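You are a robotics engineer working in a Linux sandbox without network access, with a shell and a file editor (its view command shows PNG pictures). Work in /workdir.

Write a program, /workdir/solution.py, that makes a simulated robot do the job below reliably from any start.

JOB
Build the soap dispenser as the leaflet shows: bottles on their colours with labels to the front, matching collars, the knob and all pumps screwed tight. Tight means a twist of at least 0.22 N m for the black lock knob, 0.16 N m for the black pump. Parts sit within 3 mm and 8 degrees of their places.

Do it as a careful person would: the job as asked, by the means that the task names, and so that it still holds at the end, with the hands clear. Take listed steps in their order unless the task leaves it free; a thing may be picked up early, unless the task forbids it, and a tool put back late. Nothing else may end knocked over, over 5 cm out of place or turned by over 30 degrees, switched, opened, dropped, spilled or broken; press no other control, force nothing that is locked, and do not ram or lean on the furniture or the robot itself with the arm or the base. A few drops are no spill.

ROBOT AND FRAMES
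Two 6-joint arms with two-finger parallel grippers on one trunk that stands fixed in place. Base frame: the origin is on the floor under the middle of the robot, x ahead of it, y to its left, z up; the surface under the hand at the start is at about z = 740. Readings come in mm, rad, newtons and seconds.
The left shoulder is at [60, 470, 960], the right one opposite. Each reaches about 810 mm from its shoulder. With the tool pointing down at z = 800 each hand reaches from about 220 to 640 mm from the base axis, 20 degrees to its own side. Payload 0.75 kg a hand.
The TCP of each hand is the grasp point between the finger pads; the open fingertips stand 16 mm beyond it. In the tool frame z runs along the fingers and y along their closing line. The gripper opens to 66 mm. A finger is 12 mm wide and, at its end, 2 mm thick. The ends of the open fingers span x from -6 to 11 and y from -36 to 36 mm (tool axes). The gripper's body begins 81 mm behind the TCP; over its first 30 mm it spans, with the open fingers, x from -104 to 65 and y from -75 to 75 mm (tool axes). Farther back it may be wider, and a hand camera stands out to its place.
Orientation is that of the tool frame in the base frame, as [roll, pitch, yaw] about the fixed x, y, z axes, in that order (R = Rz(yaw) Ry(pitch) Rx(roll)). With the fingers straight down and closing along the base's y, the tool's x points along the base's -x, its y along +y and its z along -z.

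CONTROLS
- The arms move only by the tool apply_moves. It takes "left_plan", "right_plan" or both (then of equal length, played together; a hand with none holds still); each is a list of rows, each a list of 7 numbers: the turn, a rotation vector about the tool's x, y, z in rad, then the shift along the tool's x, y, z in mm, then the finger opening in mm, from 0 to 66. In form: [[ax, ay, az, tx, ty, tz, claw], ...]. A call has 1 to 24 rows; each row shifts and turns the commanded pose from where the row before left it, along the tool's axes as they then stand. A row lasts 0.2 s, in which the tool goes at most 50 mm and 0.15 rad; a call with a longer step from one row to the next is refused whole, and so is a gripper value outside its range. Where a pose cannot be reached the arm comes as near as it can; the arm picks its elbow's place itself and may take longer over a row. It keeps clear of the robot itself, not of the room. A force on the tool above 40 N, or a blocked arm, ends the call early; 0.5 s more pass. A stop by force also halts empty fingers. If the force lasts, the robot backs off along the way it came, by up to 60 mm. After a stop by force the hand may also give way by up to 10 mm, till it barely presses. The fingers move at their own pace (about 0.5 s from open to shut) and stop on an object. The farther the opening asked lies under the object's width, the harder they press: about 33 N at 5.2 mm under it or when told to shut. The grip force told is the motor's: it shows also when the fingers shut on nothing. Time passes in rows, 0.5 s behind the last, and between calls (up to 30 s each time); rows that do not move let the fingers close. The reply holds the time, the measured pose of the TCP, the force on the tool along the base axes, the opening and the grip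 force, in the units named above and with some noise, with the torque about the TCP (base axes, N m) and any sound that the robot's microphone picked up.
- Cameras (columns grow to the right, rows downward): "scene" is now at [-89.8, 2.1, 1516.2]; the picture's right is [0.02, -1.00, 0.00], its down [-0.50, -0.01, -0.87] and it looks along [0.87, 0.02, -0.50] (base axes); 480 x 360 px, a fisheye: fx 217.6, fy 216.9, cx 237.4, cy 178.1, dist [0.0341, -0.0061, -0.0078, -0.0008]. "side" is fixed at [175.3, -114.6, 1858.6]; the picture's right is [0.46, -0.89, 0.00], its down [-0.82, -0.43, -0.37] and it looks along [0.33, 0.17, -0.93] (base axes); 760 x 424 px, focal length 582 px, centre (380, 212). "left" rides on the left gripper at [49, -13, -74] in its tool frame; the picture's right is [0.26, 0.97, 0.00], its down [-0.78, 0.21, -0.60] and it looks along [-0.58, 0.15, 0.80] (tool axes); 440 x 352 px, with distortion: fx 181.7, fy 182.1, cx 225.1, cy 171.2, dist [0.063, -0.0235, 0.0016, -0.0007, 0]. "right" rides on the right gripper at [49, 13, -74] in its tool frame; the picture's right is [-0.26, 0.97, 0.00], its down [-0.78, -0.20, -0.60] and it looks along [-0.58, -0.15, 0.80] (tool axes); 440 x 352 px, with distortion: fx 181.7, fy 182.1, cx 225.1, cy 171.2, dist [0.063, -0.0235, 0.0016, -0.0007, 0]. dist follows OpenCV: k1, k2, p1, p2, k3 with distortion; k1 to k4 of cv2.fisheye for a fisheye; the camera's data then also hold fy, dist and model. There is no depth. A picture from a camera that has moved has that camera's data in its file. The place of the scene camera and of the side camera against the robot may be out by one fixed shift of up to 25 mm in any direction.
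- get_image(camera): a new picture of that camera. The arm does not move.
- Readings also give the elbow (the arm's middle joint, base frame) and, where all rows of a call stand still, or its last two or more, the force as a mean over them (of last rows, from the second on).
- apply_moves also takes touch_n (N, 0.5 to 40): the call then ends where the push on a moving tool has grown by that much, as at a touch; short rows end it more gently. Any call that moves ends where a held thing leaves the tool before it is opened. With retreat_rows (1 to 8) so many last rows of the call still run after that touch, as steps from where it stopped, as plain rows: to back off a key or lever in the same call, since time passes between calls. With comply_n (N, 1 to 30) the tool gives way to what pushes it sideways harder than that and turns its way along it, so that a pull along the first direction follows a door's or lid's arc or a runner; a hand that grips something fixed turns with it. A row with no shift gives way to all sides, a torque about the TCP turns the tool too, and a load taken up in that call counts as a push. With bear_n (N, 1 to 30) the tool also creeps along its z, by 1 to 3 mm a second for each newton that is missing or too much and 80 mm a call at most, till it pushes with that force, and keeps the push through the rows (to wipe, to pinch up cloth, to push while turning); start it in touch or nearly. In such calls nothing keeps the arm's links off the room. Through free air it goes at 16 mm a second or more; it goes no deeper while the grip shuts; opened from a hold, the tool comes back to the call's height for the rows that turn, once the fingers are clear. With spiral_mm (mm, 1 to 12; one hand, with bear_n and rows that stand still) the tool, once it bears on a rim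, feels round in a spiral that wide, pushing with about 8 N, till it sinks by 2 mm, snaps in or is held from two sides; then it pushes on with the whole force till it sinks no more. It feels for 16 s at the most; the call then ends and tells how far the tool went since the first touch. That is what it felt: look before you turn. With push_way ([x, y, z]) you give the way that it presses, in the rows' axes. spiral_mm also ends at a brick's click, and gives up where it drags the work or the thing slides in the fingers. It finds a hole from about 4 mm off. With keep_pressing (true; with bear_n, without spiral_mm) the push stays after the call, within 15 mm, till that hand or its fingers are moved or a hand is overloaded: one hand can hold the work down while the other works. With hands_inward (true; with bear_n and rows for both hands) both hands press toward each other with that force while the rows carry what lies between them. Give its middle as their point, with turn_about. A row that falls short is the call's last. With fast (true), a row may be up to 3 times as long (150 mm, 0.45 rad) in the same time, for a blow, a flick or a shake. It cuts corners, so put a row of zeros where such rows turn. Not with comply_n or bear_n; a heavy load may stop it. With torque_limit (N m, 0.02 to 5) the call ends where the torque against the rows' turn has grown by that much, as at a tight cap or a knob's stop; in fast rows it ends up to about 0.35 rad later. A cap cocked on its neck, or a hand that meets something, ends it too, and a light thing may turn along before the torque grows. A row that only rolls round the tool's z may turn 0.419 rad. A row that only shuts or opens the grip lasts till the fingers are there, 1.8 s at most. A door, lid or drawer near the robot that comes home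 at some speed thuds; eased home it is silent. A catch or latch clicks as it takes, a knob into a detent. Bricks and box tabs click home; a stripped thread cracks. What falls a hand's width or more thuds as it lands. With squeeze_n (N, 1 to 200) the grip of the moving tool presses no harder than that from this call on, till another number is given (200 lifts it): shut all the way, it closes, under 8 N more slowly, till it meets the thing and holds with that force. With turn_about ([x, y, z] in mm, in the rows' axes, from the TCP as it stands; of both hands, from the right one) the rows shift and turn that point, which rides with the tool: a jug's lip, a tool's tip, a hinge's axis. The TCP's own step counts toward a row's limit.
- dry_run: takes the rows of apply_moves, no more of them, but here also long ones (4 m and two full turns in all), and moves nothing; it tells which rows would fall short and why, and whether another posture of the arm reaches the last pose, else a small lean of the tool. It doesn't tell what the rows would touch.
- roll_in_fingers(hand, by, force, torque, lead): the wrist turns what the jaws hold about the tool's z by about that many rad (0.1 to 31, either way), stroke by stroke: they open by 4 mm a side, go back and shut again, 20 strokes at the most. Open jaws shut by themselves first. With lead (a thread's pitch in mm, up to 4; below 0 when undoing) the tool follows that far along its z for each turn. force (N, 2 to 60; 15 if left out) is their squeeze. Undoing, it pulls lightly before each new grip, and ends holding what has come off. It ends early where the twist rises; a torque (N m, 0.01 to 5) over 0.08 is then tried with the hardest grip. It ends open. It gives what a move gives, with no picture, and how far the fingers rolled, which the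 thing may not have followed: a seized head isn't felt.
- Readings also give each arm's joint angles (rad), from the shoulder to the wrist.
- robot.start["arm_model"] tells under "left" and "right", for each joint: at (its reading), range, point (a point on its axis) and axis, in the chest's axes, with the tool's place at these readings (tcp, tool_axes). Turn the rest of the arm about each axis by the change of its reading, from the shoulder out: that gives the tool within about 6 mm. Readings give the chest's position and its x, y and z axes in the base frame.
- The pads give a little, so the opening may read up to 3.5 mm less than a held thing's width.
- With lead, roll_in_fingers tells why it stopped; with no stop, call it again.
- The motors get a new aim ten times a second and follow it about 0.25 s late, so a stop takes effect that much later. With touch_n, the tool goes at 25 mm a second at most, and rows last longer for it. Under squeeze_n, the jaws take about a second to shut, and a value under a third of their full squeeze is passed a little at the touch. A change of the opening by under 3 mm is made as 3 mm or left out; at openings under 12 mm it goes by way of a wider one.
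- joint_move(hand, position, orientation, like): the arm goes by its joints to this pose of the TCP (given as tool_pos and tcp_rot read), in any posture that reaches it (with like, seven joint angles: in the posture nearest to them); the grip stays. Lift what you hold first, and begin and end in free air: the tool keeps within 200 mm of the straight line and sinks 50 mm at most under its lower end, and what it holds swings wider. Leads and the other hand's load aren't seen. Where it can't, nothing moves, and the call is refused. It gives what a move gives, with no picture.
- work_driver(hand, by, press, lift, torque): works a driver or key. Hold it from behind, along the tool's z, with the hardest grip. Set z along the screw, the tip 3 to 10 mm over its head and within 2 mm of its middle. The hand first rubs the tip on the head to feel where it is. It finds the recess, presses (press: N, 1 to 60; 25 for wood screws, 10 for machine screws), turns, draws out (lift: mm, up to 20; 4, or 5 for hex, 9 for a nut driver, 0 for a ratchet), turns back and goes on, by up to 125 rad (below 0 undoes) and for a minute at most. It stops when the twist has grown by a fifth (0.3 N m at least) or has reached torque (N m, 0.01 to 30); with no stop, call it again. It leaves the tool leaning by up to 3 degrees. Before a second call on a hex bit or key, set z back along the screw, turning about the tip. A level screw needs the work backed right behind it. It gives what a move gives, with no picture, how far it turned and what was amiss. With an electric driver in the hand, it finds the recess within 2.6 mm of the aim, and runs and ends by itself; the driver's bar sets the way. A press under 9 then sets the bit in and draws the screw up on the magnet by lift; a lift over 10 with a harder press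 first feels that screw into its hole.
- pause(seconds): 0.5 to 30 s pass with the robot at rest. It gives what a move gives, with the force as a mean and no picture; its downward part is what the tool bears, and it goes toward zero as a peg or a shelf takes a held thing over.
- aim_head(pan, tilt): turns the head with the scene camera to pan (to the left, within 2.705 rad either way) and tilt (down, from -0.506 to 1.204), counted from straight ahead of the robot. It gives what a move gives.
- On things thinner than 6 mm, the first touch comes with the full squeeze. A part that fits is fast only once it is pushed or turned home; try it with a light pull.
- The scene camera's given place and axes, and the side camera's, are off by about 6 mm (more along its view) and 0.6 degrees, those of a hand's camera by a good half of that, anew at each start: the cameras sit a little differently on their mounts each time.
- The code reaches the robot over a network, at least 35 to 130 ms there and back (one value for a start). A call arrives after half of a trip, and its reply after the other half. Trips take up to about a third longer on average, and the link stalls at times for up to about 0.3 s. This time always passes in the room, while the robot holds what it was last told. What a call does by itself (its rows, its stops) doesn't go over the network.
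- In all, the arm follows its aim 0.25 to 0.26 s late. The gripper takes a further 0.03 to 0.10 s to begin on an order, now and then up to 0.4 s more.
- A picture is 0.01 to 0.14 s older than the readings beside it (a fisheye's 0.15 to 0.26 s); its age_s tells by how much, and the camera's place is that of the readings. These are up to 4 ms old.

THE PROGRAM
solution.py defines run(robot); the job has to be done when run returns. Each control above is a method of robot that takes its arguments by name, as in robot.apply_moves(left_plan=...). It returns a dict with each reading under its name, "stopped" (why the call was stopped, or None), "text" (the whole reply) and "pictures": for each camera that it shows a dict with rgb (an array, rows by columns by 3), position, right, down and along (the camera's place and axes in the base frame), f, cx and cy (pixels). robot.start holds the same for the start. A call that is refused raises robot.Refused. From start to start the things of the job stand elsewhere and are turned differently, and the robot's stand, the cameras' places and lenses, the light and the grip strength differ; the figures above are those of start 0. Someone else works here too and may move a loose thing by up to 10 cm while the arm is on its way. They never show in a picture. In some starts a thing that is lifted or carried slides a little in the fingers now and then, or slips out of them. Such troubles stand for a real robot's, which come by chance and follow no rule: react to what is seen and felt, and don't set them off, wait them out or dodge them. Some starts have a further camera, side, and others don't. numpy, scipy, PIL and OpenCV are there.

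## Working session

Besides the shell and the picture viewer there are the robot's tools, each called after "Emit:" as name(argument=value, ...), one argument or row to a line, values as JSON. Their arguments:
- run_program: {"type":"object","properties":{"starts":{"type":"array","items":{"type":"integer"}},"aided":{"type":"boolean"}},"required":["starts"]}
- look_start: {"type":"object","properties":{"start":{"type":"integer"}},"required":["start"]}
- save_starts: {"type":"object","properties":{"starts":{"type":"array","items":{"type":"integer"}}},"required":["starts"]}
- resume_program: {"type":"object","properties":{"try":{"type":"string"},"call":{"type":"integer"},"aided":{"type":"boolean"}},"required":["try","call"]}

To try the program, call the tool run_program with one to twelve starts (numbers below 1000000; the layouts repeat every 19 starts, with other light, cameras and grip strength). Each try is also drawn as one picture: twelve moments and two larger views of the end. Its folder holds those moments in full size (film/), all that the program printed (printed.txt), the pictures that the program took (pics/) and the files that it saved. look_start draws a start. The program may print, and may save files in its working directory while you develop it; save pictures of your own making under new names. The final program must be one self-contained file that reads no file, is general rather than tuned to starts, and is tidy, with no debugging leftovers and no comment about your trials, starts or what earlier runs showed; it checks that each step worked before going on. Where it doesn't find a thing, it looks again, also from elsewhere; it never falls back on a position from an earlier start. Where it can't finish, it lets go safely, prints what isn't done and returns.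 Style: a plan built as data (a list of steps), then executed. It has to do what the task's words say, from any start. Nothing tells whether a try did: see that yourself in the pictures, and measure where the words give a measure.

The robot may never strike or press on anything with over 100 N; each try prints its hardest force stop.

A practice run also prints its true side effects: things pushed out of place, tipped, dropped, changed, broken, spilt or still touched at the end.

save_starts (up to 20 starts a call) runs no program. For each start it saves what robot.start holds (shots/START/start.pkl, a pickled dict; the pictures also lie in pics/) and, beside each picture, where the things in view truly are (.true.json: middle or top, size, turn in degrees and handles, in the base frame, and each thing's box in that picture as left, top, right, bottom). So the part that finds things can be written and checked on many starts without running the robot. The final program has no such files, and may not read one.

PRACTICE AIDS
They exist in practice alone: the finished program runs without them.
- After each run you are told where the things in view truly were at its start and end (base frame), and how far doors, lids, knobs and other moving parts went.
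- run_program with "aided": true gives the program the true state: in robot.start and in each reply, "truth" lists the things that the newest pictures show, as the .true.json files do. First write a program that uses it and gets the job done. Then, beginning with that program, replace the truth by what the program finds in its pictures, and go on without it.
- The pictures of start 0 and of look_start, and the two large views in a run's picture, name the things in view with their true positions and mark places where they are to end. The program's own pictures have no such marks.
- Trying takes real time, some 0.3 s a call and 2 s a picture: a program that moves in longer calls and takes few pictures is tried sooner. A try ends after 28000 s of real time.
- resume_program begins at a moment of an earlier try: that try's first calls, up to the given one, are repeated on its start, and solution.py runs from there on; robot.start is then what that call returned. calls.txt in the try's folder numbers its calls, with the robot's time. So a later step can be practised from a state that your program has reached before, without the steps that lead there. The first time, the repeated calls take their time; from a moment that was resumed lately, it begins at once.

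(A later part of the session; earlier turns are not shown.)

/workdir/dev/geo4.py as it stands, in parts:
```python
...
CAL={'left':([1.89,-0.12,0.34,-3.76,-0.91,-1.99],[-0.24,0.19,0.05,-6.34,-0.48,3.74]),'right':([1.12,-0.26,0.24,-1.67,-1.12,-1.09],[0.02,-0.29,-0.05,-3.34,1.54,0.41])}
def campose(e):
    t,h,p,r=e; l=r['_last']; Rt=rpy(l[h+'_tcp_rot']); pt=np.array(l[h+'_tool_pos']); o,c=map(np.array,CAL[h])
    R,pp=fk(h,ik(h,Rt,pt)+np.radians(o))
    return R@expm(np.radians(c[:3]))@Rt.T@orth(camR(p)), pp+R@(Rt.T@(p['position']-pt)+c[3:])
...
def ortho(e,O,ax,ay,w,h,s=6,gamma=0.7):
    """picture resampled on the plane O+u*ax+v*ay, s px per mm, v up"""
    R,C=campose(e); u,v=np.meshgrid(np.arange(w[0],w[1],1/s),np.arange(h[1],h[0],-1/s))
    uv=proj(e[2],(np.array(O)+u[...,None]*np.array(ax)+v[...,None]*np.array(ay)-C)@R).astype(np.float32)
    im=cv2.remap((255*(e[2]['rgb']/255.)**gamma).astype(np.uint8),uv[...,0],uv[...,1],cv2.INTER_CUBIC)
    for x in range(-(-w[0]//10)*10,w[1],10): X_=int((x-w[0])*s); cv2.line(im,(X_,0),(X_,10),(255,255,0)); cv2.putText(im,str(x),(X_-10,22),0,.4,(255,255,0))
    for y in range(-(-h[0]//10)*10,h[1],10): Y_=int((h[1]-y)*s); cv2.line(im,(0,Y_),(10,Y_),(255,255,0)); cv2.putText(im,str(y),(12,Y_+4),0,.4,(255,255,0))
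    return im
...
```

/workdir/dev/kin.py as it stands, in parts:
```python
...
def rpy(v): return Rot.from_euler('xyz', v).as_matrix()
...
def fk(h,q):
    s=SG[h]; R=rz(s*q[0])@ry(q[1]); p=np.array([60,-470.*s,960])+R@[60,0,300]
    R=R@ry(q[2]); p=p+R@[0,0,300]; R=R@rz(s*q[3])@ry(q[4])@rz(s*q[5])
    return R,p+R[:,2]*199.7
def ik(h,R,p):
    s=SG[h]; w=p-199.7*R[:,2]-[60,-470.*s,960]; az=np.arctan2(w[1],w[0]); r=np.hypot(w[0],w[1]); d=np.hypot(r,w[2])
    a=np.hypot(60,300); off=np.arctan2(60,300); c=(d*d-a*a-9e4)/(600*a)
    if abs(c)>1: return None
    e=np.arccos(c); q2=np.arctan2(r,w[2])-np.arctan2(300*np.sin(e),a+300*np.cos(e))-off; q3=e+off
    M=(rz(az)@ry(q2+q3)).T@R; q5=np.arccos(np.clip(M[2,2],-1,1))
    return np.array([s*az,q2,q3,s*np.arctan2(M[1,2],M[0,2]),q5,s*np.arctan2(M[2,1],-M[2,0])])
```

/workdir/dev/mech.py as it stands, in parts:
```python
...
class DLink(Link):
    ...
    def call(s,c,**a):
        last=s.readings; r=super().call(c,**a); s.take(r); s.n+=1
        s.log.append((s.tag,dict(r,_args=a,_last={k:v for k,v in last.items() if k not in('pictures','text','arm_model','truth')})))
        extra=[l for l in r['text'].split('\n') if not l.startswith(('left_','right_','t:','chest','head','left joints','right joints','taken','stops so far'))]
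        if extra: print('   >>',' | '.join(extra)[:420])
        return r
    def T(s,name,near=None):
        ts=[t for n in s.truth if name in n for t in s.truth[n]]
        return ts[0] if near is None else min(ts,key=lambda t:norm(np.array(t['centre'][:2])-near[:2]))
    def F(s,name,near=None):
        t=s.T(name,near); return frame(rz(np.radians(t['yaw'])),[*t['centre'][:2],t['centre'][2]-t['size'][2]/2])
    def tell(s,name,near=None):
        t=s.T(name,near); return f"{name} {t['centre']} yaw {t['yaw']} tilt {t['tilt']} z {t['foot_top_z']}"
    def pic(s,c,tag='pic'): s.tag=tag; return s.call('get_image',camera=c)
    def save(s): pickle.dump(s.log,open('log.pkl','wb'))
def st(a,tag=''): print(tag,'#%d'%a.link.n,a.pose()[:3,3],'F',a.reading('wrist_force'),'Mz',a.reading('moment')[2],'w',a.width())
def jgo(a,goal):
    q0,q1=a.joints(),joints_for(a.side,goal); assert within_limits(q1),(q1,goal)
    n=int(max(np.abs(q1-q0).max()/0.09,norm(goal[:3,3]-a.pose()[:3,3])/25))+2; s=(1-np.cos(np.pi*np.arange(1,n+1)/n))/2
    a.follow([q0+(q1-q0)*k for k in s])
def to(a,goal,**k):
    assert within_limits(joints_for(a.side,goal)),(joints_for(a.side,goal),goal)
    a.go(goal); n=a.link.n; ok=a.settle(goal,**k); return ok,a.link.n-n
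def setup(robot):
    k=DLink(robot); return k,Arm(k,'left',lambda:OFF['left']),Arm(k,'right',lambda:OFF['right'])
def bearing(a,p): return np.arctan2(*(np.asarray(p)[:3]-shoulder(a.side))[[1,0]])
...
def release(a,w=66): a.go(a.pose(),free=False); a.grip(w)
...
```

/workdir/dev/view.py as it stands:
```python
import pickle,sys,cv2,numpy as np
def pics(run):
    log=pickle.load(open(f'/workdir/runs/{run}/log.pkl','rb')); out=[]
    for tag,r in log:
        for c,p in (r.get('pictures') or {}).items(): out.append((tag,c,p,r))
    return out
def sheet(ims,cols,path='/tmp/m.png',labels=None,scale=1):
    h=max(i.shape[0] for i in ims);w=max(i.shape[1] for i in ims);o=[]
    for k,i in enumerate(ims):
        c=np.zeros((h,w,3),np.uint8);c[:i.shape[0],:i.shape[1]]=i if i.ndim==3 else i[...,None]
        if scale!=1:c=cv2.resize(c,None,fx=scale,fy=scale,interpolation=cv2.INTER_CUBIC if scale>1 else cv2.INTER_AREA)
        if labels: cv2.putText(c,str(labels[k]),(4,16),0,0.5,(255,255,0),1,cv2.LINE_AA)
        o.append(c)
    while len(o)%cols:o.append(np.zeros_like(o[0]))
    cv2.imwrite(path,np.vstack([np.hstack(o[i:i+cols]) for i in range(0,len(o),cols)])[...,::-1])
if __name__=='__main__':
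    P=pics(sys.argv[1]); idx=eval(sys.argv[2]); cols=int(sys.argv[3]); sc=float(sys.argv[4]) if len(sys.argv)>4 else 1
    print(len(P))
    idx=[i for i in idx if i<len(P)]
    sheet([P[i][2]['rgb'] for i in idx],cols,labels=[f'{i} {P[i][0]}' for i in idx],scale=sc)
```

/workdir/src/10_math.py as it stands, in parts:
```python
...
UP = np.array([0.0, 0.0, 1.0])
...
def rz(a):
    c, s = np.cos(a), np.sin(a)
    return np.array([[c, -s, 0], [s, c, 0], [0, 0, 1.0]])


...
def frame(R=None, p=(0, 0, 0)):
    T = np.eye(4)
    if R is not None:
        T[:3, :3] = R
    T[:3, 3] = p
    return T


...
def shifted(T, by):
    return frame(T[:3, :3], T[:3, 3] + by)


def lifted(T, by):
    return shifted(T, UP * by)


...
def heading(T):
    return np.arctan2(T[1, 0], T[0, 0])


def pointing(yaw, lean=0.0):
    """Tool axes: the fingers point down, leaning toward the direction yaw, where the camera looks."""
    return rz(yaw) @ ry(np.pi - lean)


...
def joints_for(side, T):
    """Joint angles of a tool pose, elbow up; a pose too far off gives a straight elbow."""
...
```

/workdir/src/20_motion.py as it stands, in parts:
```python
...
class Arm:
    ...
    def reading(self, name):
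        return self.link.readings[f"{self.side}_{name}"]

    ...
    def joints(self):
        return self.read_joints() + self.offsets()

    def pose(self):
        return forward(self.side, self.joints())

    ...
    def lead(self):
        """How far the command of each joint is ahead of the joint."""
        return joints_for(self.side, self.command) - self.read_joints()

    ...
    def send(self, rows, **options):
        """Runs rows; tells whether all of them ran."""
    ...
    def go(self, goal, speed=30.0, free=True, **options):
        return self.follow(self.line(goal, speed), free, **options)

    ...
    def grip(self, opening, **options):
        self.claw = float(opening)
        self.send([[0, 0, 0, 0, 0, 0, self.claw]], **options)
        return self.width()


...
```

Emit:
resume_program(
  try="019_start4",
  call=310,
  aided=true,
)

```text
start 4: the program ran to its end; ended at 561 s after 157 calls; force stops 1, the hardest at 40 N; side effects: dp pump is still touched; picture: runs/020_start4/film.png
truly, at the start (base frame, mm): dispenser stand middle [407.0, -18.0, 804.0], turned -85.0 degrees; orange shampoo bottle middle [326.0, 457.0, 803.0], turned -117.0 degrees; green conditioner bottle middle [448.0, 218.0, 803.0], turned -73.0 degrees; blue shower gel bottle middle [528.0, 333.0, 803.0], turned 129.0 degrees; lock plate middle [212.0, -8.0, 756.0], turned -87.0 degrees; orange collar middle [233.0, 296.0, 744.0], turned -79.0 degrees; green collar middle [377.0, 307.0, 744.0], turned -64.0 degrees; blue collar middle [274.0, 221.0, 744.0], turned -116.0 degrees; black lock knob middle [300.0, -201.0, 749.0], turned -97.0 degrees; black pump middle [411.0, -274.0, 823.0], turned -100.0 degrees; black pump middle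 [411.0, -348.0, 823.0], turned -84.0 degrees; black pump middle [411.0, -421.0, 823.0], turned -76.0 degrees; oak plate rest middle [190.0, -9.0, 747.0], turned -87.0 degrees; leaflet middle [619.0, -77.0, 873.0], turned -87.0 degrees; oak pump rack middle [420.0, -347.0, 794.0], turned -90.0 degrees
truly, at the end (base frame, mm): dispenser stand middle [378.0, -29.0, 804.0], turned -85.0 degrees; orange shampoo bottle middle [354.0, 55.0, 813.0], turned -85.0 degrees; green conditioner bottle middle [361.0, -30.0, 813.0], turned -85.0 degrees; blue shower gel bottle middle [368.0, -114.0, 814.0], turned -86.0 degrees; lock plate middle [382.0, -29.0, 852.0], turned -86.0 degrees; orange collar middle [354.0, 55.0, 859.0], turned -90.0 degrees; green collar middle [361.0, -30.0, 859.0], turned -166.0 degrees; blue collar middle [368.0, -114.0, 859.0], turned 162.0 degrees; black lock knob middle [417.0, -26.0, 863.0], turned -107.0 degrees; black pump middle [373.0, -106.0, 843.0], turned 149.0 degrees; black pump middle [411.0, -348.0, 823.0], turned -84.0 degrees; black pump middle [411.0, -422.0, 823.0], turned -76.0 degrees; oak plate rest middle [190.0, -10.0, 747.0], turned -87.0 degrees; leaflet middle [619.0, -77.0, 873.0], turned -87.0 degrees; oak pump rack middle [419.0, -348.0, 794.0], turned -90.0 degrees
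rip #102 [232.8 294.7 759.1] F [-4.8, -1.7, 36.8] Mz -0.06 w 38.6
orange collar [239.0, 302.0, 919.0] yaw -78.0 tilt 2 z [913.0, 924.0]
  align orange collar [363.0, 63.0, 883.0] yaw -89.0 tilt 2 z [877.0, 888.0] err [-9. -6.  3.] 0.0
  align orange collar [354.0, 57.0, 885.0] yaw -90.0 tilt 0 z [880.0, 889.0] err [0. 0. 1.] 0.0
down #115 [355.5  53.9 888.5] F [0.4, -2.3, 3.7] Mz 0.0 w 38.6
orange collar [354.0, 56.0, 874.0] yaw -90.0 tilt 1 z [869.0, 878.0]
down #116 [355.1  54.  880.1] F [2.7, -3.3, 3.0] Mz 0.0 w 38.6
orange collar [354.0, 56.0, 865.0] yaw -90.0 tilt 1 z [860.0, 870.0]
down #117 [355.4  53.3 873.6] F [1.8, -3.3, 12.6] Mz -0.05 w 38.6
orange collar [355.0, 55.0, 858.0] yaw -90.0 tilt 0 z [854.0, 863.0]
END orange collar [355.0, 55.0, 859.0] yaw -90.0 tilt 0 z [854.0, 863.0] 120
calls 122
{'name': 'black pump', 'centre': [411.0, -274.0, 823.0], 'size': [33.0, 50.0, 138.0], 'yaw': -100.0, 'tilt': 0, 'foot_top_z': [754.0, 892.0]}
(True, 3)
grip #131 [ 421.2 -274.2  869.1] F [0.9, 0.4, 0.2] Mz -0.03 w 32.0
black pump [409.0, -276.0, 959.0] yaw -100.0 tilt 0 z [890.0, 1028.0]
(True, 3)
black pump [360.0, -119.0, 957.0] yaw -73.0 tilt 0 z [888.0, 1026.0]
(True, 4)
black pump [359.0, -119.0, 858.0] yaw -73.0 tilt 0 z [789.0, 927.0] calls 146
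down #147 [ 368.6 -115.1  893.4] F [1.0, 2.9, 1.9] Mz 0.05 w 32.0
black pump [360.0, -119.0, 849.0] yaw -73.0 tilt 0 z [779.0, 918.0]
down #148 [ 368.4 -114.   888.5] F [-3.4, -4.2, 4.3] Mz 0.03 w 32.0
black pump [360.0, -118.0, 844.0] yaw -73.0 tilt 0 z [775.0, 913.0]
down #149 [ 369.2 -112.6  888.2] F [0.4, 0.0, 15.3] Mz -0.02 w 32.0
black pump [360.0, -117.0, 844.0] yaw -74.0 tilt 0 z [775.0, 913.0]
down #150 [ 369.8 -112.1  886.4] F [-1.2, -2.5, 17.5] Mz -0.01 w 32.0
black pump [360.0, -117.0, 844.0] yaw -74.0 tilt 0 z [775.0, 913.0]
calls 151
  M [-12.   5.   5.] [ 369.8 -112.8  885.4] black pump [360.0, -113.0, 844.0] yaw -96.0 tilt 0 z [774.0, 913.0]
  M [-21.  11.   5.] [ 369.6 -113.1  884.9] black pump [361.0, -110.0, 843.0] yaw -119.0 tilt 0 z [774.0, 912.0]
  M [-1.  0.  2.] [ 369.2 -113.3  883.5] black pump [363.0, -107.0, 843.0] yaw -141.0 tilt 0 z [774.0, 912.0]
  M [ 3. -5.  6.] [ 368.7 -113.4  883. ] black pump [366.0, -105.0, 843.0] yaw -165.0 tilt 0 z [774.0, 912.0]
  M [ 5. -9.  8.] [ 368.3 -113.5  882.8] black pump [370.0, -105.0, 843.0] yaw 173.0 tilt 0 z [774.0, 912.0]
  M [ 2. 10.  3.] [ 367.8 -113.2  882.4] black pump [373.0, -106.0, 843.0] yaw 149.0 tilt 0 z [774.0, 912.0]
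calls 157
```

```bash
cd /workdir; head -52 runs/$(ls runs | tail -1)/printed.txt | cut -c1-180
```

```text
(False, 8)
   >> stopped in row 1 (left hand): the force on the tool passed its limit at 40 N (the readings are from after the stop); the commanded pose is now the measured one
grip #20 [267.2 218.8 760.2] F [0.2, 0.6, -0.3] Mz 0.05 w 43.3
blue collar [270.0, 218.0, 903.0] yaw -115.0 tilt 2 z [897.0, 908.0]
  align blue collar [366.0, -119.0, 884.0] yaw 162.0 tilt 2 z [879.0, 889.0] err [2. 4. 2.] 0.0
  align blue collar [366.0, -115.0, 885.0] yaw 162.0 tilt 2 z [880.0, 890.0] err [2. 0. 1.] 0.0
  align blue collar [367.0, -115.0, 886.0] yaw 162.0 tilt 1 z [881.0, 891.0] err [1. 0. 0.] 0.0
down #43 [ 362.4 -107.   891.3] F [0.5, -2.0, 2.8] Mz 0.02 w 37.8
blue collar [369.0, -114.0, 875.0] yaw 162.0 tilt 1 z [870.0, 880.0]
down #44 [ 361.6 -106.7  881.2] F [-0.2, 0.7, 1.9] Mz -0.06 w 37.8
blue collar [368.0, -114.0, 865.0] yaw 162.0 tilt 2 z [859.0, 870.0]
down #45 [ 362.1 -108.2  875.4] F [-3.8, 6.0, 4.9] Mz 0.02 w 37.8
blue collar [368.0, -115.0, 859.0] yaw 162.0 tilt 1 z [854.0, 864.0]
END blue collar [368.0, -115.0, 859.0] yaw 162.0 tilt 0 z [854.0, 863.0] 48
(True, 4)
grip #59 [376.5 303.1 758.6] F [-6.5, 3.2, 11.9] Mz 0.06 w 37.8
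green collar [375.0, 309.0, 916.0] yaw -64.0 tilt 0 z [911.0, 920.0]
  align green collar [364.0, -31.0, 897.0] yaw -165.0 tilt 1 z [893.0, 902.0] err [ -3.    2.5 -11. ] 0.0
  align green collar [360.0, -29.0, 886.0] yaw -166.0 tilt 1 z [881.0, 890.0] err [1.  0.5 0. ] 0.0
  align green collar [361.0, -28.0, 885.0] yaw -166.0 tilt 1 z [880.0, 890.0] err [ 0.  -0.5  1. ] 0.0
down #81 [357.5 -24.9 893.3] F [1.2, -3.0, 2.4] Mz -0.04 w 37.8
green collar [361.0, -29.0, 879.0] yaw -166.0 tilt 0 z [874.0, 883.0]
down #82 [357.3 -25.  885.8] F [-0.4, -0.2, 1.2] Mz -0.03 w 37.8
green collar [361.0, -29.0, 871.0] yaw -166.0 tilt 0 z [866.0, 876.0]
wiggle #83 [358.3 -25.4 883.4] F [-5.8, 8.6, -0.2] Mz 0.01 w 37.8
green collar [362.0, -29.0, 868.0] yaw -166.0 tilt 1 z [864.0, 873.0]
down #84 [357.5 -25.1 874. ] F [2.3, -2.7, 2.2] Mz -0.01 w 37.8
green collar [361.0, -29.0, 859.0] yaw -166.0 tilt 0 z [854.0, 864.0]
END green collar [361.0, -29.0, 859.0] yaw -166.0 tilt 0 z [854.0, 863.0] 87
(False, 8)
grip #102 [232.8 294.7 759.1] F [-4.8, -1.7, 36.8] Mz -0.06 w 38.6
orange collar [239.0, 302.0, 919.0] yaw -78.0 tilt 2 z [913.0, 924.0]
  align orange collar [363.0, 63.0, 883.0] yaw -89.0 tilt 2 z [877.0, 888.0] err [-9. -6.  3.] 0.0
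  align orange collar [354.0, 57.0, 885.0] yaw -90.0 tilt 0 z [880.0, 889.0] err [0. 0. 1.] 0.0
down #115 [355.5  53.9 888.5] F [0.4, -2.3, 3.7] Mz 0.0 w 38.6
orange collar [354.0, 56.0, 874.0] yaw -90.0 tilt 1 z [869.0, 878.0]
down #116 [355.1  54.  880.1] F [2.7, -3.3, 3.0] Mz 0.0 w 38.6
orange collar [354.0, 56.0, 865.0] yaw -90.0 tilt 1 z [860.0, 870.0]
down #117 [355.4  53.3 873.6] F [1.8, -3.3, 12.6] Mz -0.05 w 38.6
orange collar [355.0, 55.0, 858.0] yaw -90.0 tilt 0 z [854.0, 863.0]
END orange collar [355.0, 55.0, 859.0] yaw -90.0 tilt 0 z [854.0, 863.0] 120
calls 122
{'name': 'black pump', 'centre': [411.0, -274.0, 823.0], 'size': [33.0, 50.0, 138.0], 'yaw': -100.0, 'tilt': 0, 'foot_top_z': [754.0, 892.0]}
(True, 3)
grip #131 [ 421.2 -274.2  869.1] F [0.9, 0.4, 0.2] Mz -0.03 w 32.0
black pump [409.0, -276.0, 959.0] yaw -100.0 tilt 0 z [890.0, 1028.0]
(True, 3)
black pump [360.0, -119.0, 957.0] yaw -73.0 tilt 0 z [888.0, 1026.0]
(True, 4)
black pump [359.0, -119.0, 858.0] yaw -73.0 tilt 0 z [789.0, 927.0] calls 146
down #147 [ 368.6 -115.1  893.4] F [1.0, 2.9, 1.9] Mz 0.05 w 32.0
black pump [360.0, -119.0, 849.0] yaw -73.0 tilt 0 z [779.0, 918.0]
```

```bash
cd /workdir; tail -1 runs/020_start4/calls.txt; cat > dev/m8.py <<'E'
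def screw(k,a,D,limit=0.22):
    total=0
    for i in range(7):
        t=k.T('black pump',D); z=t['foot_top_z'][1]-44; sp=np.radians(t['yaw']-90); b=bearing(a,D)
        psi=b+2.7-((b+2.7-sp)%np.pi); g=frame(pointing(psi),[D[0],D[1],z+21])
        jgo(a,lifted(g,48)); a.go(lifted(g,10)); to(a,g,within=1.2); a.grip(0); n=int((2.8-a.joints()[5])/0.3); q=a.joints()[5]
        ok=a.send([[0,0,0.3,0,0,0.13,0]]*n,torque_limit=limit); total+=a.joints()[5]-q
        print('  turned',round(np.degrees(total)),'M',np.array(a.reading('moment'))*100,a.pose()[:3,3],k.tell('black pump',D),k.n)
        if not ok: return
        release(a,50); a.go(lifted(a.pose(),48))
def run(robot):
    k,L,R=setup(robot); a=R; a.claw=0
    try:
        k.pic('scene'); k.pic('side')
        release(a,50); a.go(lifted(a.pose(),48)); D=k.F('blue shower')[:3,3]+[0,0,127]; print(k.tell('black pump',D)); k.pic('right')
        screw(k,a,D)
        for i in range(8):
            a.send([[0,0,0.03,0,0,0,0]]*2); print('  M',np.array(a.reading('moment'))*100,'lead',a.lead()*1e3,'yaw',round(np.degrees(heading(a.pose())),1),k.tell('black pump',D)[:50],k.tell('blue shower')[:46])
        release(a,50); a.go(lifted(a.pose(),60)); print(k.tell('black pump',D)); k.pic('right')
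        near=np.array([411,-348.]); t=k.T('black pump',near)
        C=np.array([411,-348,848.])+rz(np.radians(t['yaw']))@[0,8.5,0]; g=frame(pointing(np.radians(t['yaw']+90),0.0),C+UP*20); jgo(a,lifted(g,70)); print(to(a,g)); a.grip(0); a.go(lifted(g,150),15)
        D=k.F('green cond')[:3,3]+[0,0,127]; g=frame(pointing(1.9),D+UP*(94+20+12)); jgo(a,shifted(g,[-70,-70,20])); a.go(g); print(to(a,g)); k.pic('right','over')
        g=shifted(g,[2.5,0,-100]); print(to(a,g));  k.pic('right','near'); print(k.tell('black pump',D),'calls',k.n)
        for dz in(-8,-14,-20):
            a.go(lifted(g,dz),3,free=False); st(a,'down'); print(k.tell('black pump',D))
        release(a,50); print('let go',k.tell('black pump',D)); a.go(lifted(a.pose(),48)); print('let go',k.tell('black pump',D)); k.pic('right')
        screw(k,a,D); release(a,50); a.go(lifted(a.pose(),60)); print(k.tell('black pump',D)); k.pic('right')
    finally: k.save()
E
cat src/10_math.py src/20_motion.py dev/mech.py dev/m8.py > solution.py
```

```text
467 561.3 s apply_moves
```

Emit:
resume_program(
  try="020_start4",
  call=467,
  aided=true,
)

```text
start 4: the program ran to its end; ended at 756 s after 131 calls; force stops 1, the hardest at 40 N; side effects: none; picture: runs/021_start4/film.png
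truly, at the start (base frame, mm): dispenser stand middle [407.0, -18.0, 804.0], turned -85.0 degrees; orange shampoo bottle middle [326.0, 457.0, 803.0], turned -117.0 degrees; green conditioner bottle middle [448.0, 218.0, 803.0], turned -73.0 degrees; blue shower gel bottle middle [528.0, 333.0, 803.0], turned 129.0 degrees; lock plate middle [212.0, -8.0, 756.0], turned -87.0 degrees; orange collar middle [233.0, 296.0, 744.0], turned -79.0 degrees; green collar middle [377.0, 307.0, 744.0], turned -64.0 degrees; blue collar middle [274.0, 221.0, 744.0], turned -116.0 degrees; black lock knob middle [300.0, -201.0, 749.0], turned -97.0 degrees; black pump middle [411.0, -274.0, 823.0], turned -100.0 degrees; black pump middle [411.0, -348.0, 823.0], turned -84.0 degrees; black pump middle [411.0, -421.0, 823.0], turned -76.0 degrees; oak plate rest middle [190.0, -9.0, 747.0], turned -87.0 degrees; leaflet middle [619.0, -77.0, 873.0], turned -87.0 degrees; oak pump rack middle [420.0, -347.0, 794.0], turned -90.0 degrees
truly, at the end (base frame, mm): dispenser stand middle [376.0, -30.0, 804.0], turned -85.0 degrees; orange shampoo bottle middle [353.0, 54.0, 813.0], turned -85.0 degrees; green conditioner bottle middle [360.0, -31.0, 814.0], turned -85.0 degrees; blue shower gel bottle middle [366.0, -116.0, 814.0], turned -87.0 degrees; lock plate middle [381.0, -30.0, 852.0], turned -86.0 degrees; orange collar middle [353.0, 54.0, 859.0], turned -90.0 degrees; green collar middle [360.0, -32.0, 859.0], turned -167.0 degrees; blue collar middle [366.0, -116.0, 859.0], turned 160.0 degrees; black lock knob middle [415.0, -27.0, 863.0], turned -107.0 degrees; black pump middle [358.0, -117.0, 838.0], turned -86.0 degrees; black pump middle [361.0, -40.0, 838.0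], turned 10.0 degrees; black pump middle [413.0, -421.0, 823.0], turned -77.0 degrees; oak plate rest middle [190.0, -10.0, 747.0], turned -87.0 degrees; leaflet middle [619.0, -77.0, 873.0], turned -87.0 degrees; oak pump rack middle [422.0, -347.0, 794.0], turned -91.0 degrees
.2  -1.9  -1.6 100.2] yaw 167.8 black pump [358.0, -116.0, 838.0] yaw -85.0 tilt 0 blue shower [367.0, -115.0, 814.0] yaw -87.0 t
  M [-12.   2.  51.] lead [  0.4  -0.4   0.2  -3.   -0.4 102.5] yaw 164.5 black pump [358.0, -116.0, 838.0] yaw -86.0 tilt 0 blue shower [367.0, -115.0, 814.0] yaw -87.0 t
  M [-6. 13. 36.] lead [-0.4  0.3  0.1 -5.7 -2.4 90.8] yaw 160.4 black pump [358.0, -116.0, 838.0] yaw -86.0 tilt 0 blue shower [367.0, -115.0, 814.0] yaw -87.0 t
  M [ 6.  8. 38.] lead [-2.6  1.1 -1.9 -4.6 -0.6 89.2] yaw 157.0 black pump [358.0, -116.0, 838.0] yaw -86.0 tilt 0 blue shower [367.0, -115.0, 814.0] yaw -87.0 t
  M [-11.   6.  20.] lead [-5.5  0.4 -0.8 -3.8 -2.1 64. ] yaw 152.3 black pump [358.0, -116.0, 838.0] yaw -86.0 tilt 0 blue shower [367.0, -115.0, 814.0] yaw -87.0 t
  M [-7.  2. 22.] lead [-6.4  1.2 -2.5 -5.3  0.5 67.7] yaw 149.1 black pump [358.0, -116.0, 838.0] yaw -86.0 tilt 0 blue shower [367.0, -115.0, 814.0] yaw -87.0 t
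  M [46.  7. 56.] lead [ -7.3   0.9  -2.   -4.6   0.  107.6] yaw 148.0 black pump [358.0, -116.0, 838.0] yaw -86.0 tilt 0 blue shower [367.0, -115.0, 814.0] yaw -87.0 t
black pump [358.0, -116.0, 838.0] yaw -86.0 tilt 0 z [769.0, 907.0]
(True, 1)
(False, 8)
(True, 5)
black pump [367.0, -39.0, 859.0] yaw 19.0 tilt 0 z [790.0, 928.0] calls 80
down #81 [363.7 -28.9 895.3] F [1.3, 0.9, 10.1] Mz 0.05 w 32.0
black pump [367.0, -37.0, 852.0] yaw 20.0 tilt 0 z [783.0, 921.0]
down #82 [363.6 -27.9 894.6] F [2.3, 2.4, 14.3] Mz 0.04 w 32.0
black pump [366.0, -37.0, 852.0] yaw 20.0 tilt 1 z [782.0, 921.0]
down #83 [363.8 -26.8 891.9] F [-1.1, -0.5, 17.7] Mz 0.03 w 32.4
black pump [366.0, -37.0, 852.0] yaw 20.0 tilt 3 z [782.0, 922.0]
let go black pump [364.0, -38.0, 844.0] yaw 21.0 tilt 0 z [775.0, 913.0]
let go black pump [364.0, -38.0, 844.0] yaw 21.0 tilt 0 z [775.0, 913.0]
  turned 206 M [15. -4.  6.] [358.1 -28.  889.3] black pump [360.0, -24.0, 843.0] yaw 176.0 tilt 0 z [773.0, 912.0] 93
  turned 394 M [ 1. -8.  5.] [358.4 -30.  886.9] black pump [357.0, -41.0, 841.0] yaw -13.0 tilt 0 z [772.0, 910.0] 107
  turned 566 M [ 9. -4. -1.] [359.3 -29.7 884.9] black pump [361.0, -23.0, 839.0] yaw 175.0 tilt 0 z [770.0, 908.0] 117
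   >> stopped in row 11 (right hand): the torque grew by the amount asked; the commanded pose is now the measured one
  turned 750 M [ 14.  -2. -25.] [358.7 -28.2 882.5] black pump [361.0, -40.0, 838.0] yaw 10.0 tilt 0 z [769.0, 907.0] 127
black pump [361.0, -40.0, 838.0] yaw 10.0 tilt 0 z [769.0, 907.0]
```

```bash
cd /workdir; head -16 runs/$(ls runs | tail -1)/printed.txt | cut -c1-200
```

```text
black pump [411.0, -348.0, 823.0] yaw -84.0 tilt 0 z [754.0, 892.0]
  turned 155 M [-23.  48.   3.] [ 365.9 -113.6  889.7] black pump [372.0, -123.0, 842.0] yaw 41.0 tilt 1 z [773.0, 911.0] 12
  turned 395 M [-11.   8.   2.] [ 367.6 -111.6  886.7] black pump [370.0, -106.0, 840.0] yaw 162.0 tilt 0 z [771.0, 909.0] 24
  turned 566 M [4. 4. 1.] [ 366.7 -113.1  883.7] black pump [365.0, -124.0, 839.0] yaw -9.0 tilt 0 z [769.0, 908.0] 33
   >> stopped in row 6 (right hand): the torque grew by the amount asked; the commanded pose is now the measured one
  turned 659 M [-21.  11. -26.] [ 366.8 -113.4  884.4] black pump [358.0, -116.0, 838.0] yaw -85.0 tilt 0 z [769.0, 907.0] 44
  M [-11. -18.  16.] lead [ 0.2  0.9 -1.5 -1.   2.3 61.6] yaw 169.1 black pump [358.0, -116.0, 838.0] yaw -85.0 tilt 0 blue shower [367.0, -115.0, 814.0] yaw -87.0 t
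  M [  2. -11.  49.] lead [  0.5  -1.    1.2  -1.9  -1.6 100.2] yaw 167.8 black pump [358.0, -116.0, 838.0] yaw -85.0 tilt 0 blue shower [367.0, -115.0, 814.0] yaw -87.0 t
  M [-12.   2.  51.] lead [  0.4  -0.4   0.2  -3.   -0.4 102.5] yaw 164.5 black pump [358.0, -116.0, 838.0] yaw -86.0 tilt 0 blue shower [367.0, -115.0, 814.0] yaw -87.0 t
  M [-6. 13. 36.] lead [-0.4  0.3  0.1 -5.7 -2.4 90.8] yaw 160.4 black pump [358.0, -116.0, 838.0] yaw -86.0 tilt 0 blue shower [367.0, -115.0, 814.0] yaw -87.0 t
  M [ 6.  8. 38.] lead [-2.6  1.1 -1.9 -4.6 -0.6 89.2] yaw 157.0 black pump [358.0, -116.0, 838.0] yaw -86.0 tilt 0 blue shower [367.0, -115.0, 814.0] yaw -87.0 t
  M [-11.   6.  20.] lead [-5.5  0.4 -0.8 -3.8 -2.1 64. ] yaw 152.3 black pump [358.0, -116.0, 838.0] yaw -86.0 tilt 0 blue shower [367.0, -115.0, 814.0] yaw -87.0 t
  M [-7.  2. 22.] lead [-6.4  1.2 -2.5 -5.3  0.5 67.7] yaw 149.1 black pump [358.0, -116.0, 838.0] yaw -86.0 tilt 0 blue shower [367.0, -115.0, 814.0] yaw -87.0 t
  M [46.  7. 56.] lead [ -7.3   0.9  -2.   -4.6   0.  107.6] yaw 148.0 black pump [358.0, -116.0, 838.0] yaw -86.0 tilt 0 blue shower [367.0, -115.0, 814.0] yaw -87.0 t
black pump [358.0, -116.0, 838.0] yaw -86.0 tilt 0 z [769.0, 907.0]
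(True, 1)
```

```bash
cd /workdir; python3 - <<'E'
import sys; sys.path.insert(0,'dev')
from view import *
ims=[];lab=[]
for s in(0,3,12,17):
    P=pics(f'018_start{s}'); ims.append(P[0][2]['rgb'][60:250,80:400]); lab.append(s)
sheet(ims,2,labels=lab,scale=2.2)
P=pics('018_start0')+pics('018_start12'); idx=[1,2,3,4,5,6,9,12,14]
sheet([P[i][2]['rgb'] for i in idx],3,path='/tmp/n.png',labels=[P[i][0] for i in idx])
E
```

```text
(no output)
```

View /tmp/m.png

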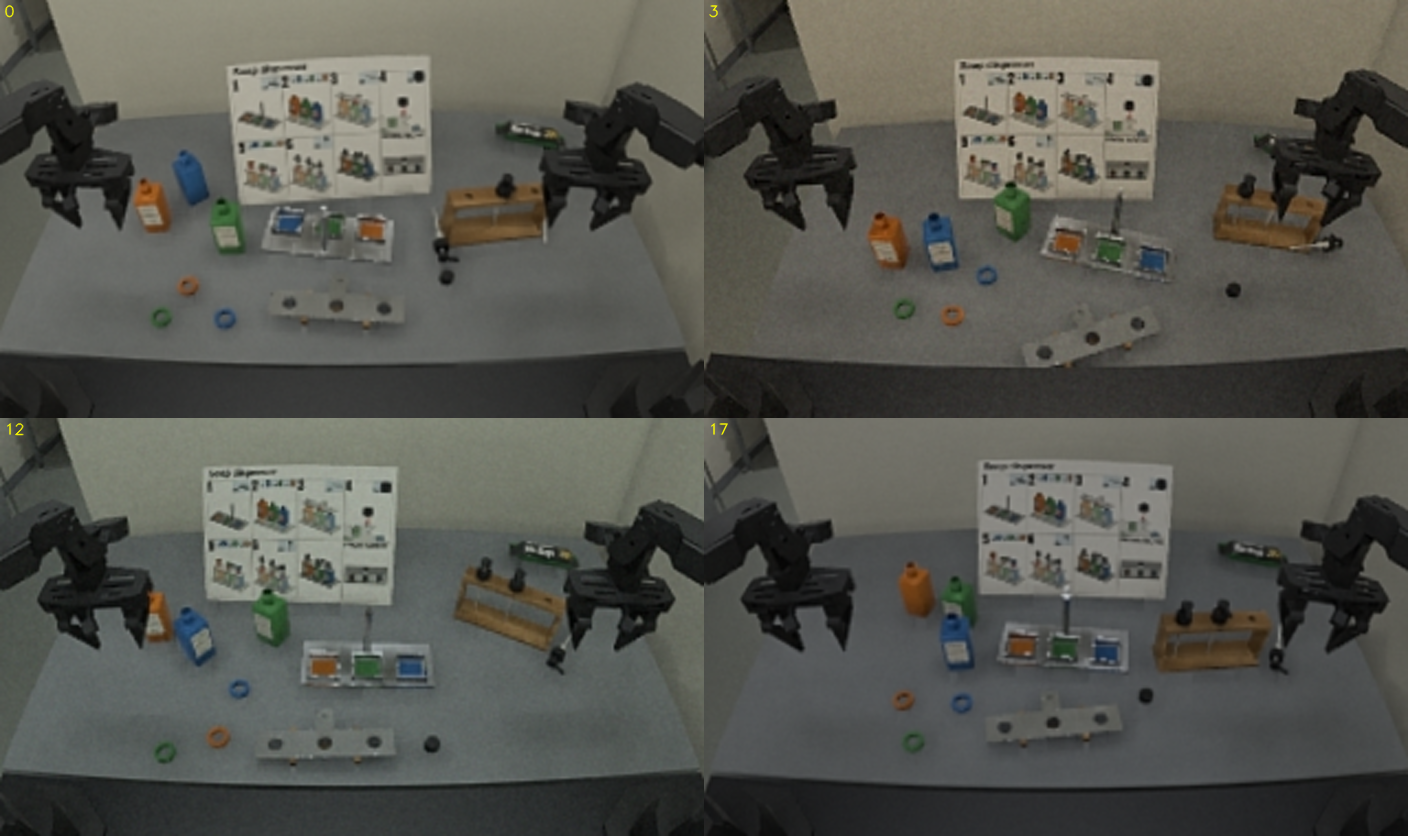

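View /tmp/n.png

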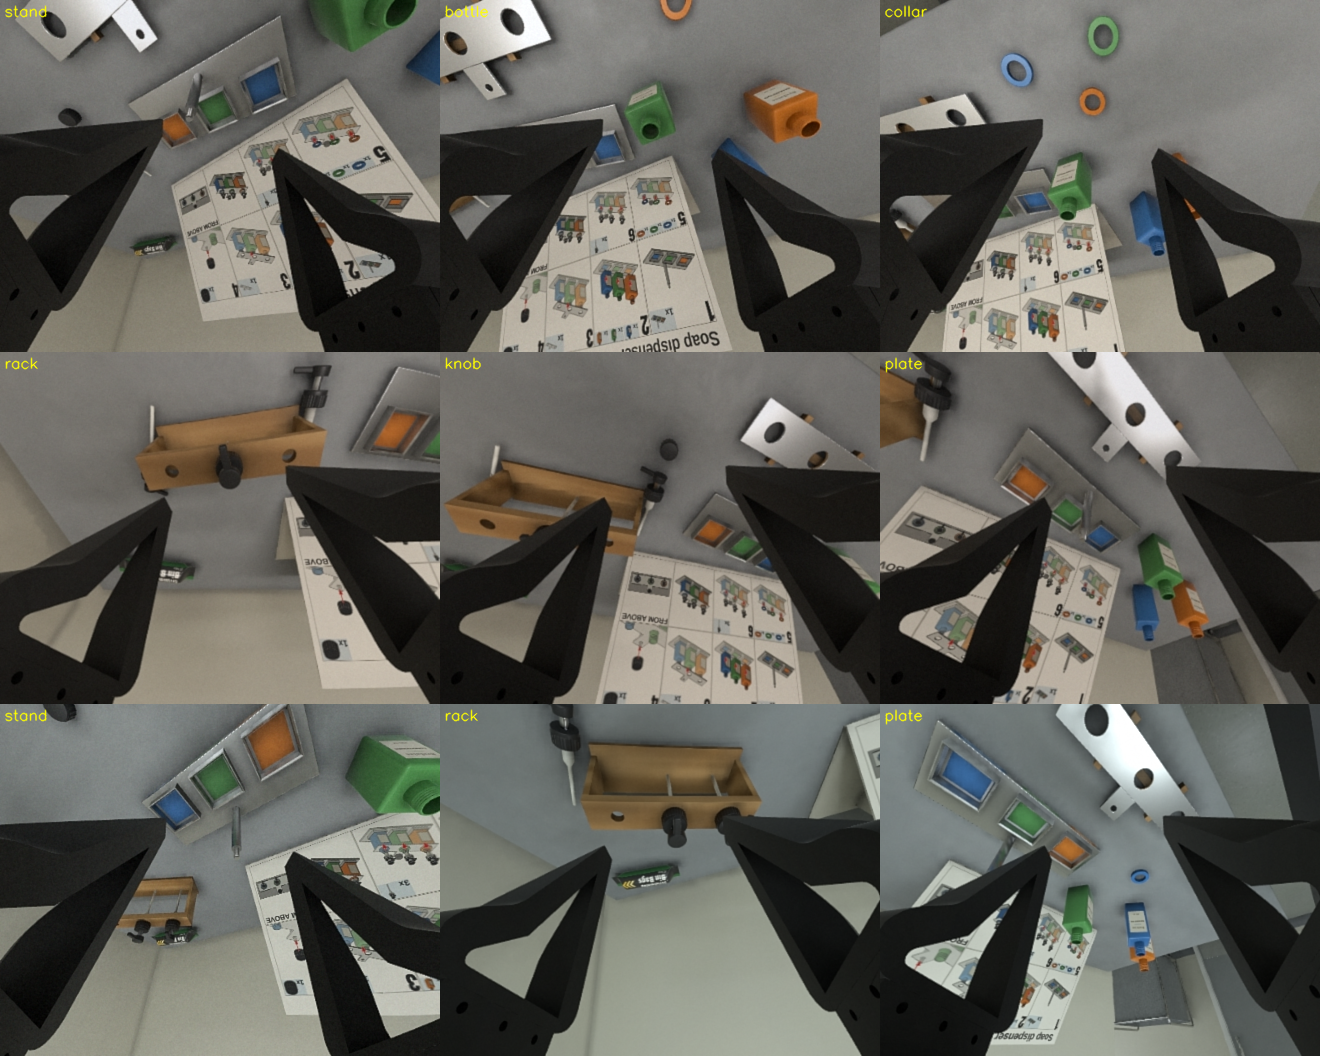

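```bash
cd /workdir; cat > dev/c2.py <<'E'
def run(robot):
    k,L,R=setup(robot)
    try:
        k.call('aim_head',pan=0,tilt=0.95)
        jgo(L,frame(pointing(0.6),[230,640,1060])); jgo(R,frame(pointing(-0.6),[230,-640,1060])); k.pic('scene','wide')
        jgo(L,frame(pointing(0),[300,330,1030])); jgo(L,frame(pointing(-1.35,0.62),[345,150,985]))
        for yaw in(0,1.57,3.14):
            jgo(R,frame(pointing(yaw),[370,-130,985])); k.pic('left','hand'); k.pic('side','hand')
        R.grip(30); k.pic('left','hand')
        for w in(50,32,24,10): L.grip(w); k.pic('left','w')
    finally: k.save()
E
cat src/10_math.py src/20_motion.py dev/mech.py dev/c2.py > solution.py; python3 - <<'E'
exec(open('/workdir/src/10_math.py').read())
print(joints_for('left',frame(pointing(-1.35,0.62),[345,150,985])),joints_for('left',frame(pointing(0.6),[230,640,1060])),joints_for('right',frame(pointing(3.14),[370,-130,985])))
E
```

```text
[ 0.67265565 -0.01926658  1.9783055   0.55916564  0.75660201 -1.00664206] [-7.85398163e-01 -3.93402812e-01  1.96547584e+00  2.25748989e-17
  1.56951963e+00 -1.85398163e-01] [ 8.31519279e-01  3.61125224e-01  1.32576614e+00  9.12414762e-17
  1.45470129e+00 -2.30848072e+00]
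```

Emit:
run_program(
  starts=[4],
  aided=true,
)

```text
start 4: the program ran to its end; ended at 39 s after 26 calls; force stops 0; side effects: none; picture: runs/022_start4/film.png
truly, at the start (base frame, mm): dispenser stand middle [407.0, -18.0, 804.0], turned -85.0 degrees; orange shampoo bottle middle [326.0, 457.0, 803.0], turned -117.0 degrees; green conditioner bottle middle [448.0, 218.0, 803.0], turned -73.0 degrees; blue shower gel bottle middle [528.0, 333.0, 803.0], turned 129.0 degrees; lock plate middle [212.0, -8.0, 756.0], turned -87.0 degrees; orange collar middle [233.0, 296.0, 744.0], turned -79.0 degrees; green collar middle [377.0, 307.0, 744.0], turned -64.0 degrees; blue collar middle [274.0, 221.0, 744.0], turned -116.0 degrees; black lock knob middle [300.0, -201.0, 749.0], turned -97.0 degrees; black pump middle [411.0, -274.0, 823.0], turned -100.0 degrees; black pump middle [411.0, -348.0, 823.0], turned -84.0 degrees; black pump middle [411.0, -421.0, 823.0], turned -76.0 degrees; oak plate rest middle [190.0, -9.0, 747.0], turned -87.0 degrees; leaflet middle [619.0, -77.0, 873.0], turned -87.0 degrees; oak pump rack middle [420.0, -347.0, 794.0], turned -90.0 degrees
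truly, at the end (base frame, mm): dispenser stand middle [407.0, -18.0, 804.0], turned -85.0 degrees; orange shampoo bottle middle [326.0, 457.0, 803.0], turned -117.0 degrees; green conditioner bottle middle [448.0, 218.0, 803.0], turned -73.0 degrees; blue shower gel bottle middle [528.0, 333.0, 803.0], turned 129.0 degrees; lock plate middle [212.0, -8.0, 756.0], turned -87.0 degrees; orange collar middle [233.0, 296.0, 744.0], turned -79.0 degrees; green collar middle [377.0, 307.0, 744.0], turned -64.0 degrees; blue collar middle [274.0, 221.0, 744.0], turned -116.0 degrees; black lock knob middle [300.0, -201.0, 749.0], turned -97.0 degrees; black pump middle [411.0, -274.0, 823.0], turned -100.0 degrees; black pump middle [411.0, -348.0, 823.0], turned -84.0 degrees; black pump middle [411.0, -421.0, 823.0], turned -76.0 degrees; leaflet middle [619.0, -77.0, 873.0], turned -87.0 degrees; oak pump rack middle [420.0, -347.0, 794.0], turned -90.0 degrees; oak plate rest middle [190.0, -9.0, 747.0], turned -87.0 degrees
```

```bash
cd /workdir; cat dev/cam.py; sed -n 1,30p dev/geo4.py; python3 dev/view.py $(ls runs | tail -1) "[0,1,3,5,7,8]" 3 1
```

```text
import numpy as np, cv2
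def camR(p): return np.array([p['right'],p['down'],p['along']]).T
def orth(R):
    u,_,v=np.linalg.svd(R); return u@v
def proj(p,Xc):
    Xc=np.asarray(Xc,float); z=np.maximum(Xc[...,2],1e-3); x=Xc[...,0]/z; y=Xc[...,1]/z; d=p.get('dist'); fy=p.get('fy',p['f'])
    if d is not None and p.get('model')=='fisheye':
        r=np.hypot(x,y)+1e-12; t=np.arctan(r); k=t*(1+d[0]*t**2+d[1]*t**4+d[2]*t**6+d[3]*t**8)/r; x,y=x*k,y*k
    elif d is not None:
        r2=np.minimum(x*x+y*y,3.0); k=1+d[0]*r2+d[1]*r2**2+d[4]*r2**3
        x,y=x*k+2*d[2]*x*y+d[3]*(r2+2*x*x),y*k+d[2]*(r2+2*y*y)+2*d[3]*x*y
    return np.stack([x*p['f']+p['cx'],y*fy+p['cy']],-1)
def rays(p,uv):
    uv=np.asarray(uv,float).reshape(-1,1,2); K=np.array([[p['f'],0,p['cx']],[0,p.get('fy',p['f']),p['cy']],[0,0,1.]]); d=p.get('dist')
    if d is not None and p.get('model')=='fisheye': n=cv2.fisheye.undistortPoints(uv,K,np.array(d))
    else: n=cv2.undistortPointsIter(uv,K,None if d is None else np.array(d,float),None,None,(3,30,1e-8))
    n=np.c_[n.reshape(-1,2),np.ones(len(uv))]; return n/np.linalg.norm(n,axis=1,keepdims=True)
import sys; sys.path.insert(0,'/workdir/dev')
from kin import *; from cam import *; from view import *
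np.set_printoptions(precision=1,suppress=True,linewidth=200)
CAL={'left':([1.89,-0.12,0.34,-3.76,-0.91,-1.99],[-0.24,0.19,0.05,-6.34,-0.48,3.74]),'right':([1.12,-0.26,0.24,-1.67,-1.12,-1.09],[0.02,-0.29,-0.05,-3.34,1.54,0.41])}
def campose(e):
    t,h,p,r=e; l=r['_last']; Rt=rpy(l[h+'_tcp_rot']); pt=np.array(l[h+'_tool_pos']); o,c=map(np.array,CAL[h])
    R,pp=fk(h,ik(h,Rt,pt)+np.radians(o))
    return R@expm(np.radians(c[:3]))@Rt.T@orth(camR(p)), pp+R@(Rt.T@(p['position']-pt)+c[3:])
def crop(e,X,half,zoom,gamma=0.7):
    R,C=campose(e); u=proj(e[2],R.T@(np.array(X)-C)); x0,y0=int(u[0]-half[0]),int(u[1]-half[1])
    im=cv2.copyMakeBorder(e[2]['rgb'],300,300,300,300,0)[y0+300:y0+300+2*half[1],x0+300:x0+300+2*half[0]]
    im=cv2.resize((255*(im/255.)**gamma).astype(np.uint8),None,fx=zoom,fy=zoom,interpolation=cv2.INTER_CUBIC)
    for x in range(-(-x0//20)*20,x0+2*half[0],20): X_=int((x-x0+.5)*zoom); cv2.line(im,(X_,0),(X_,8),(255,255,0)); cv2.putText(im,str(x),(X_-10,20),0,.4,(255,255,0))
    for y in range(-(-y0//20)*20,y0+2*half[1],20): Y_=int((y-y0+.5)*zoom); cv2.line(im,(0,Y_),(8,Y_),(255,255,0)); cv2.putText(im,str(y),(10,Y_+4),0,.4,(255,255,0))
    return im,(x0,y0,zoom)
def ortho(e,O,ax,ay,w,h,s=6,gamma=0.7):
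    """picture resampled on the plane O+u*ax+v*ay, s px per mm, v up"""
    R,C=campose(e); u,v=np.meshgrid(np.arange(w[0],w[1],1/s),np.arange(h[1],h[0],-1/s))
    uv=proj(e[2],(np.array(O)+u[...,None]*np.array(ax)+v[...,None]*np.array(ay)-C)@R).astype(np.float32)
    im=cv2.remap((255*(e[2]['rgb']/255.)**gamma).astype(np.uint8),uv[...,0],uv[...,1],cv2.INTER_CUBIC)
    for x in range(-(-w[0]//10)*10,w[1],10): X_=int((x-w[0])*s); cv2.line(im,(X_,0),(X_,10),(255,255,0)); cv2.putText(im,str(x),(X_-10,22),0,.4,(255,255,0))
    for y in range(-(-h[0]//10)*10,h[1],10): Y_=int((h[1]-y)*s); cv2.line(im,(0,Y_),(10,Y_),(255,255,0)); cv2.putText(im,str(y),(12,Y_+4),0,.4,(255,255,0))
    return im
def side(e,O,w,h,s=6,gamma=0.7):
    R,C=campose(e); d=np.array(O)-C; ax=np.array([d[1],-d[0],0]); ax/=np.linalg.norm(ax); print('elev',np.degrees(np.arctan2(C[2]-O[2]-(h[0]+h[1])/2,np.hypot(d[0],d[1]))))
    return ortho(e,O,ax,[0,0,1],w,h,s,gamma)
12
```

View /tmp/m.png

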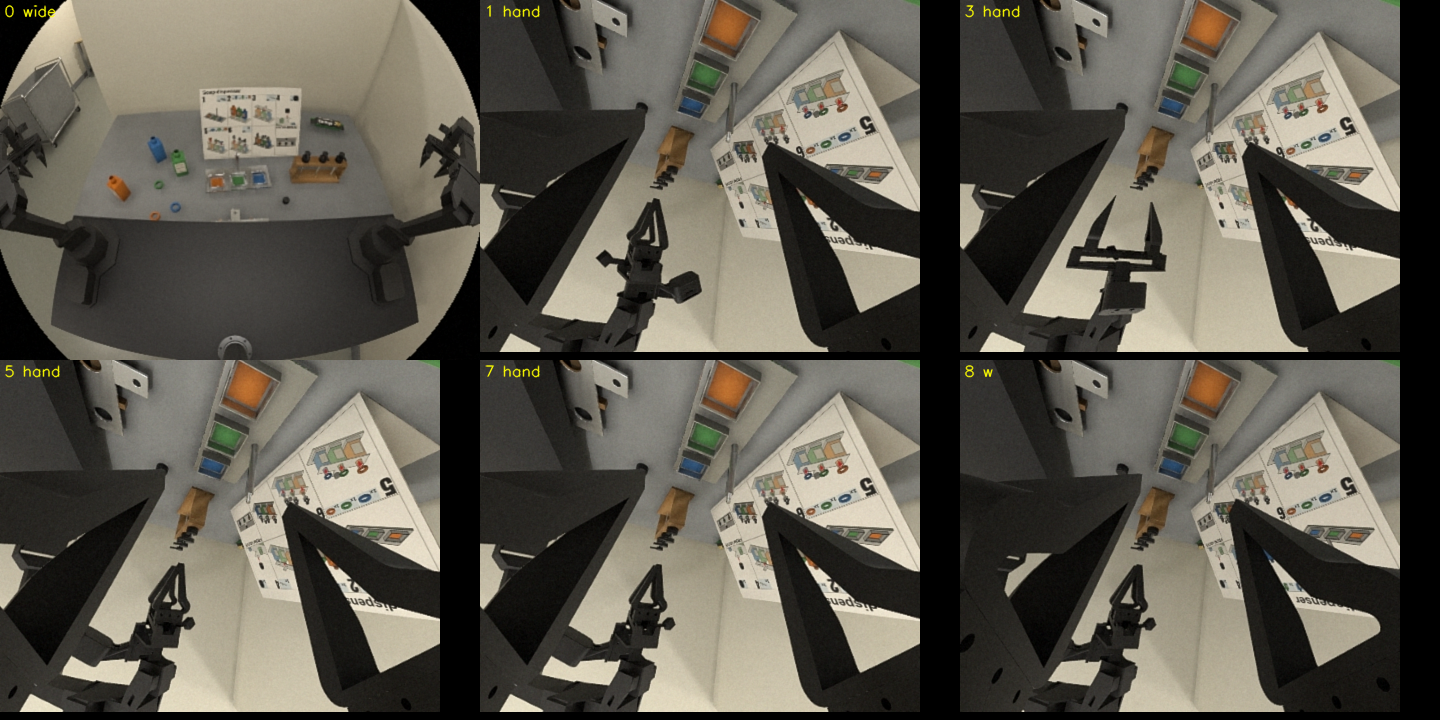

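```bash
cd /workdir; cat > /tmp/a.py <<'E'
import sys; sys.path.insert(0,'dev')
from geo4 import *
P=pics('022_start4')
def tool(e,h):
    l=e[3]['_last']; R,p=fk(h,ik(h,rpy(l[h+'_tcp_rot']),np.array(l[h+'_tool_pos']))+np.radians(CAL[h][0])); return R,p
ims=[]
for i,ax in((1,0),(3,1),(5,0)):
    R,p=tool(P[i],'right'); ims.append(ortho(P[i],p,R[:,ax],-R[:,2],(-130,100) if ax==0 else (-115,115),(-30,230),2,0.6)); C=campose(P[i])[1]; print(R.T@(C-p))
sheet(ims,3)
E
python3 /tmp/a.py
```

```text
[ 53.7 346.3 -27.5]
[-350.6   53.4  -34.6]
[ -57.9 -350.1  -19.3]
```

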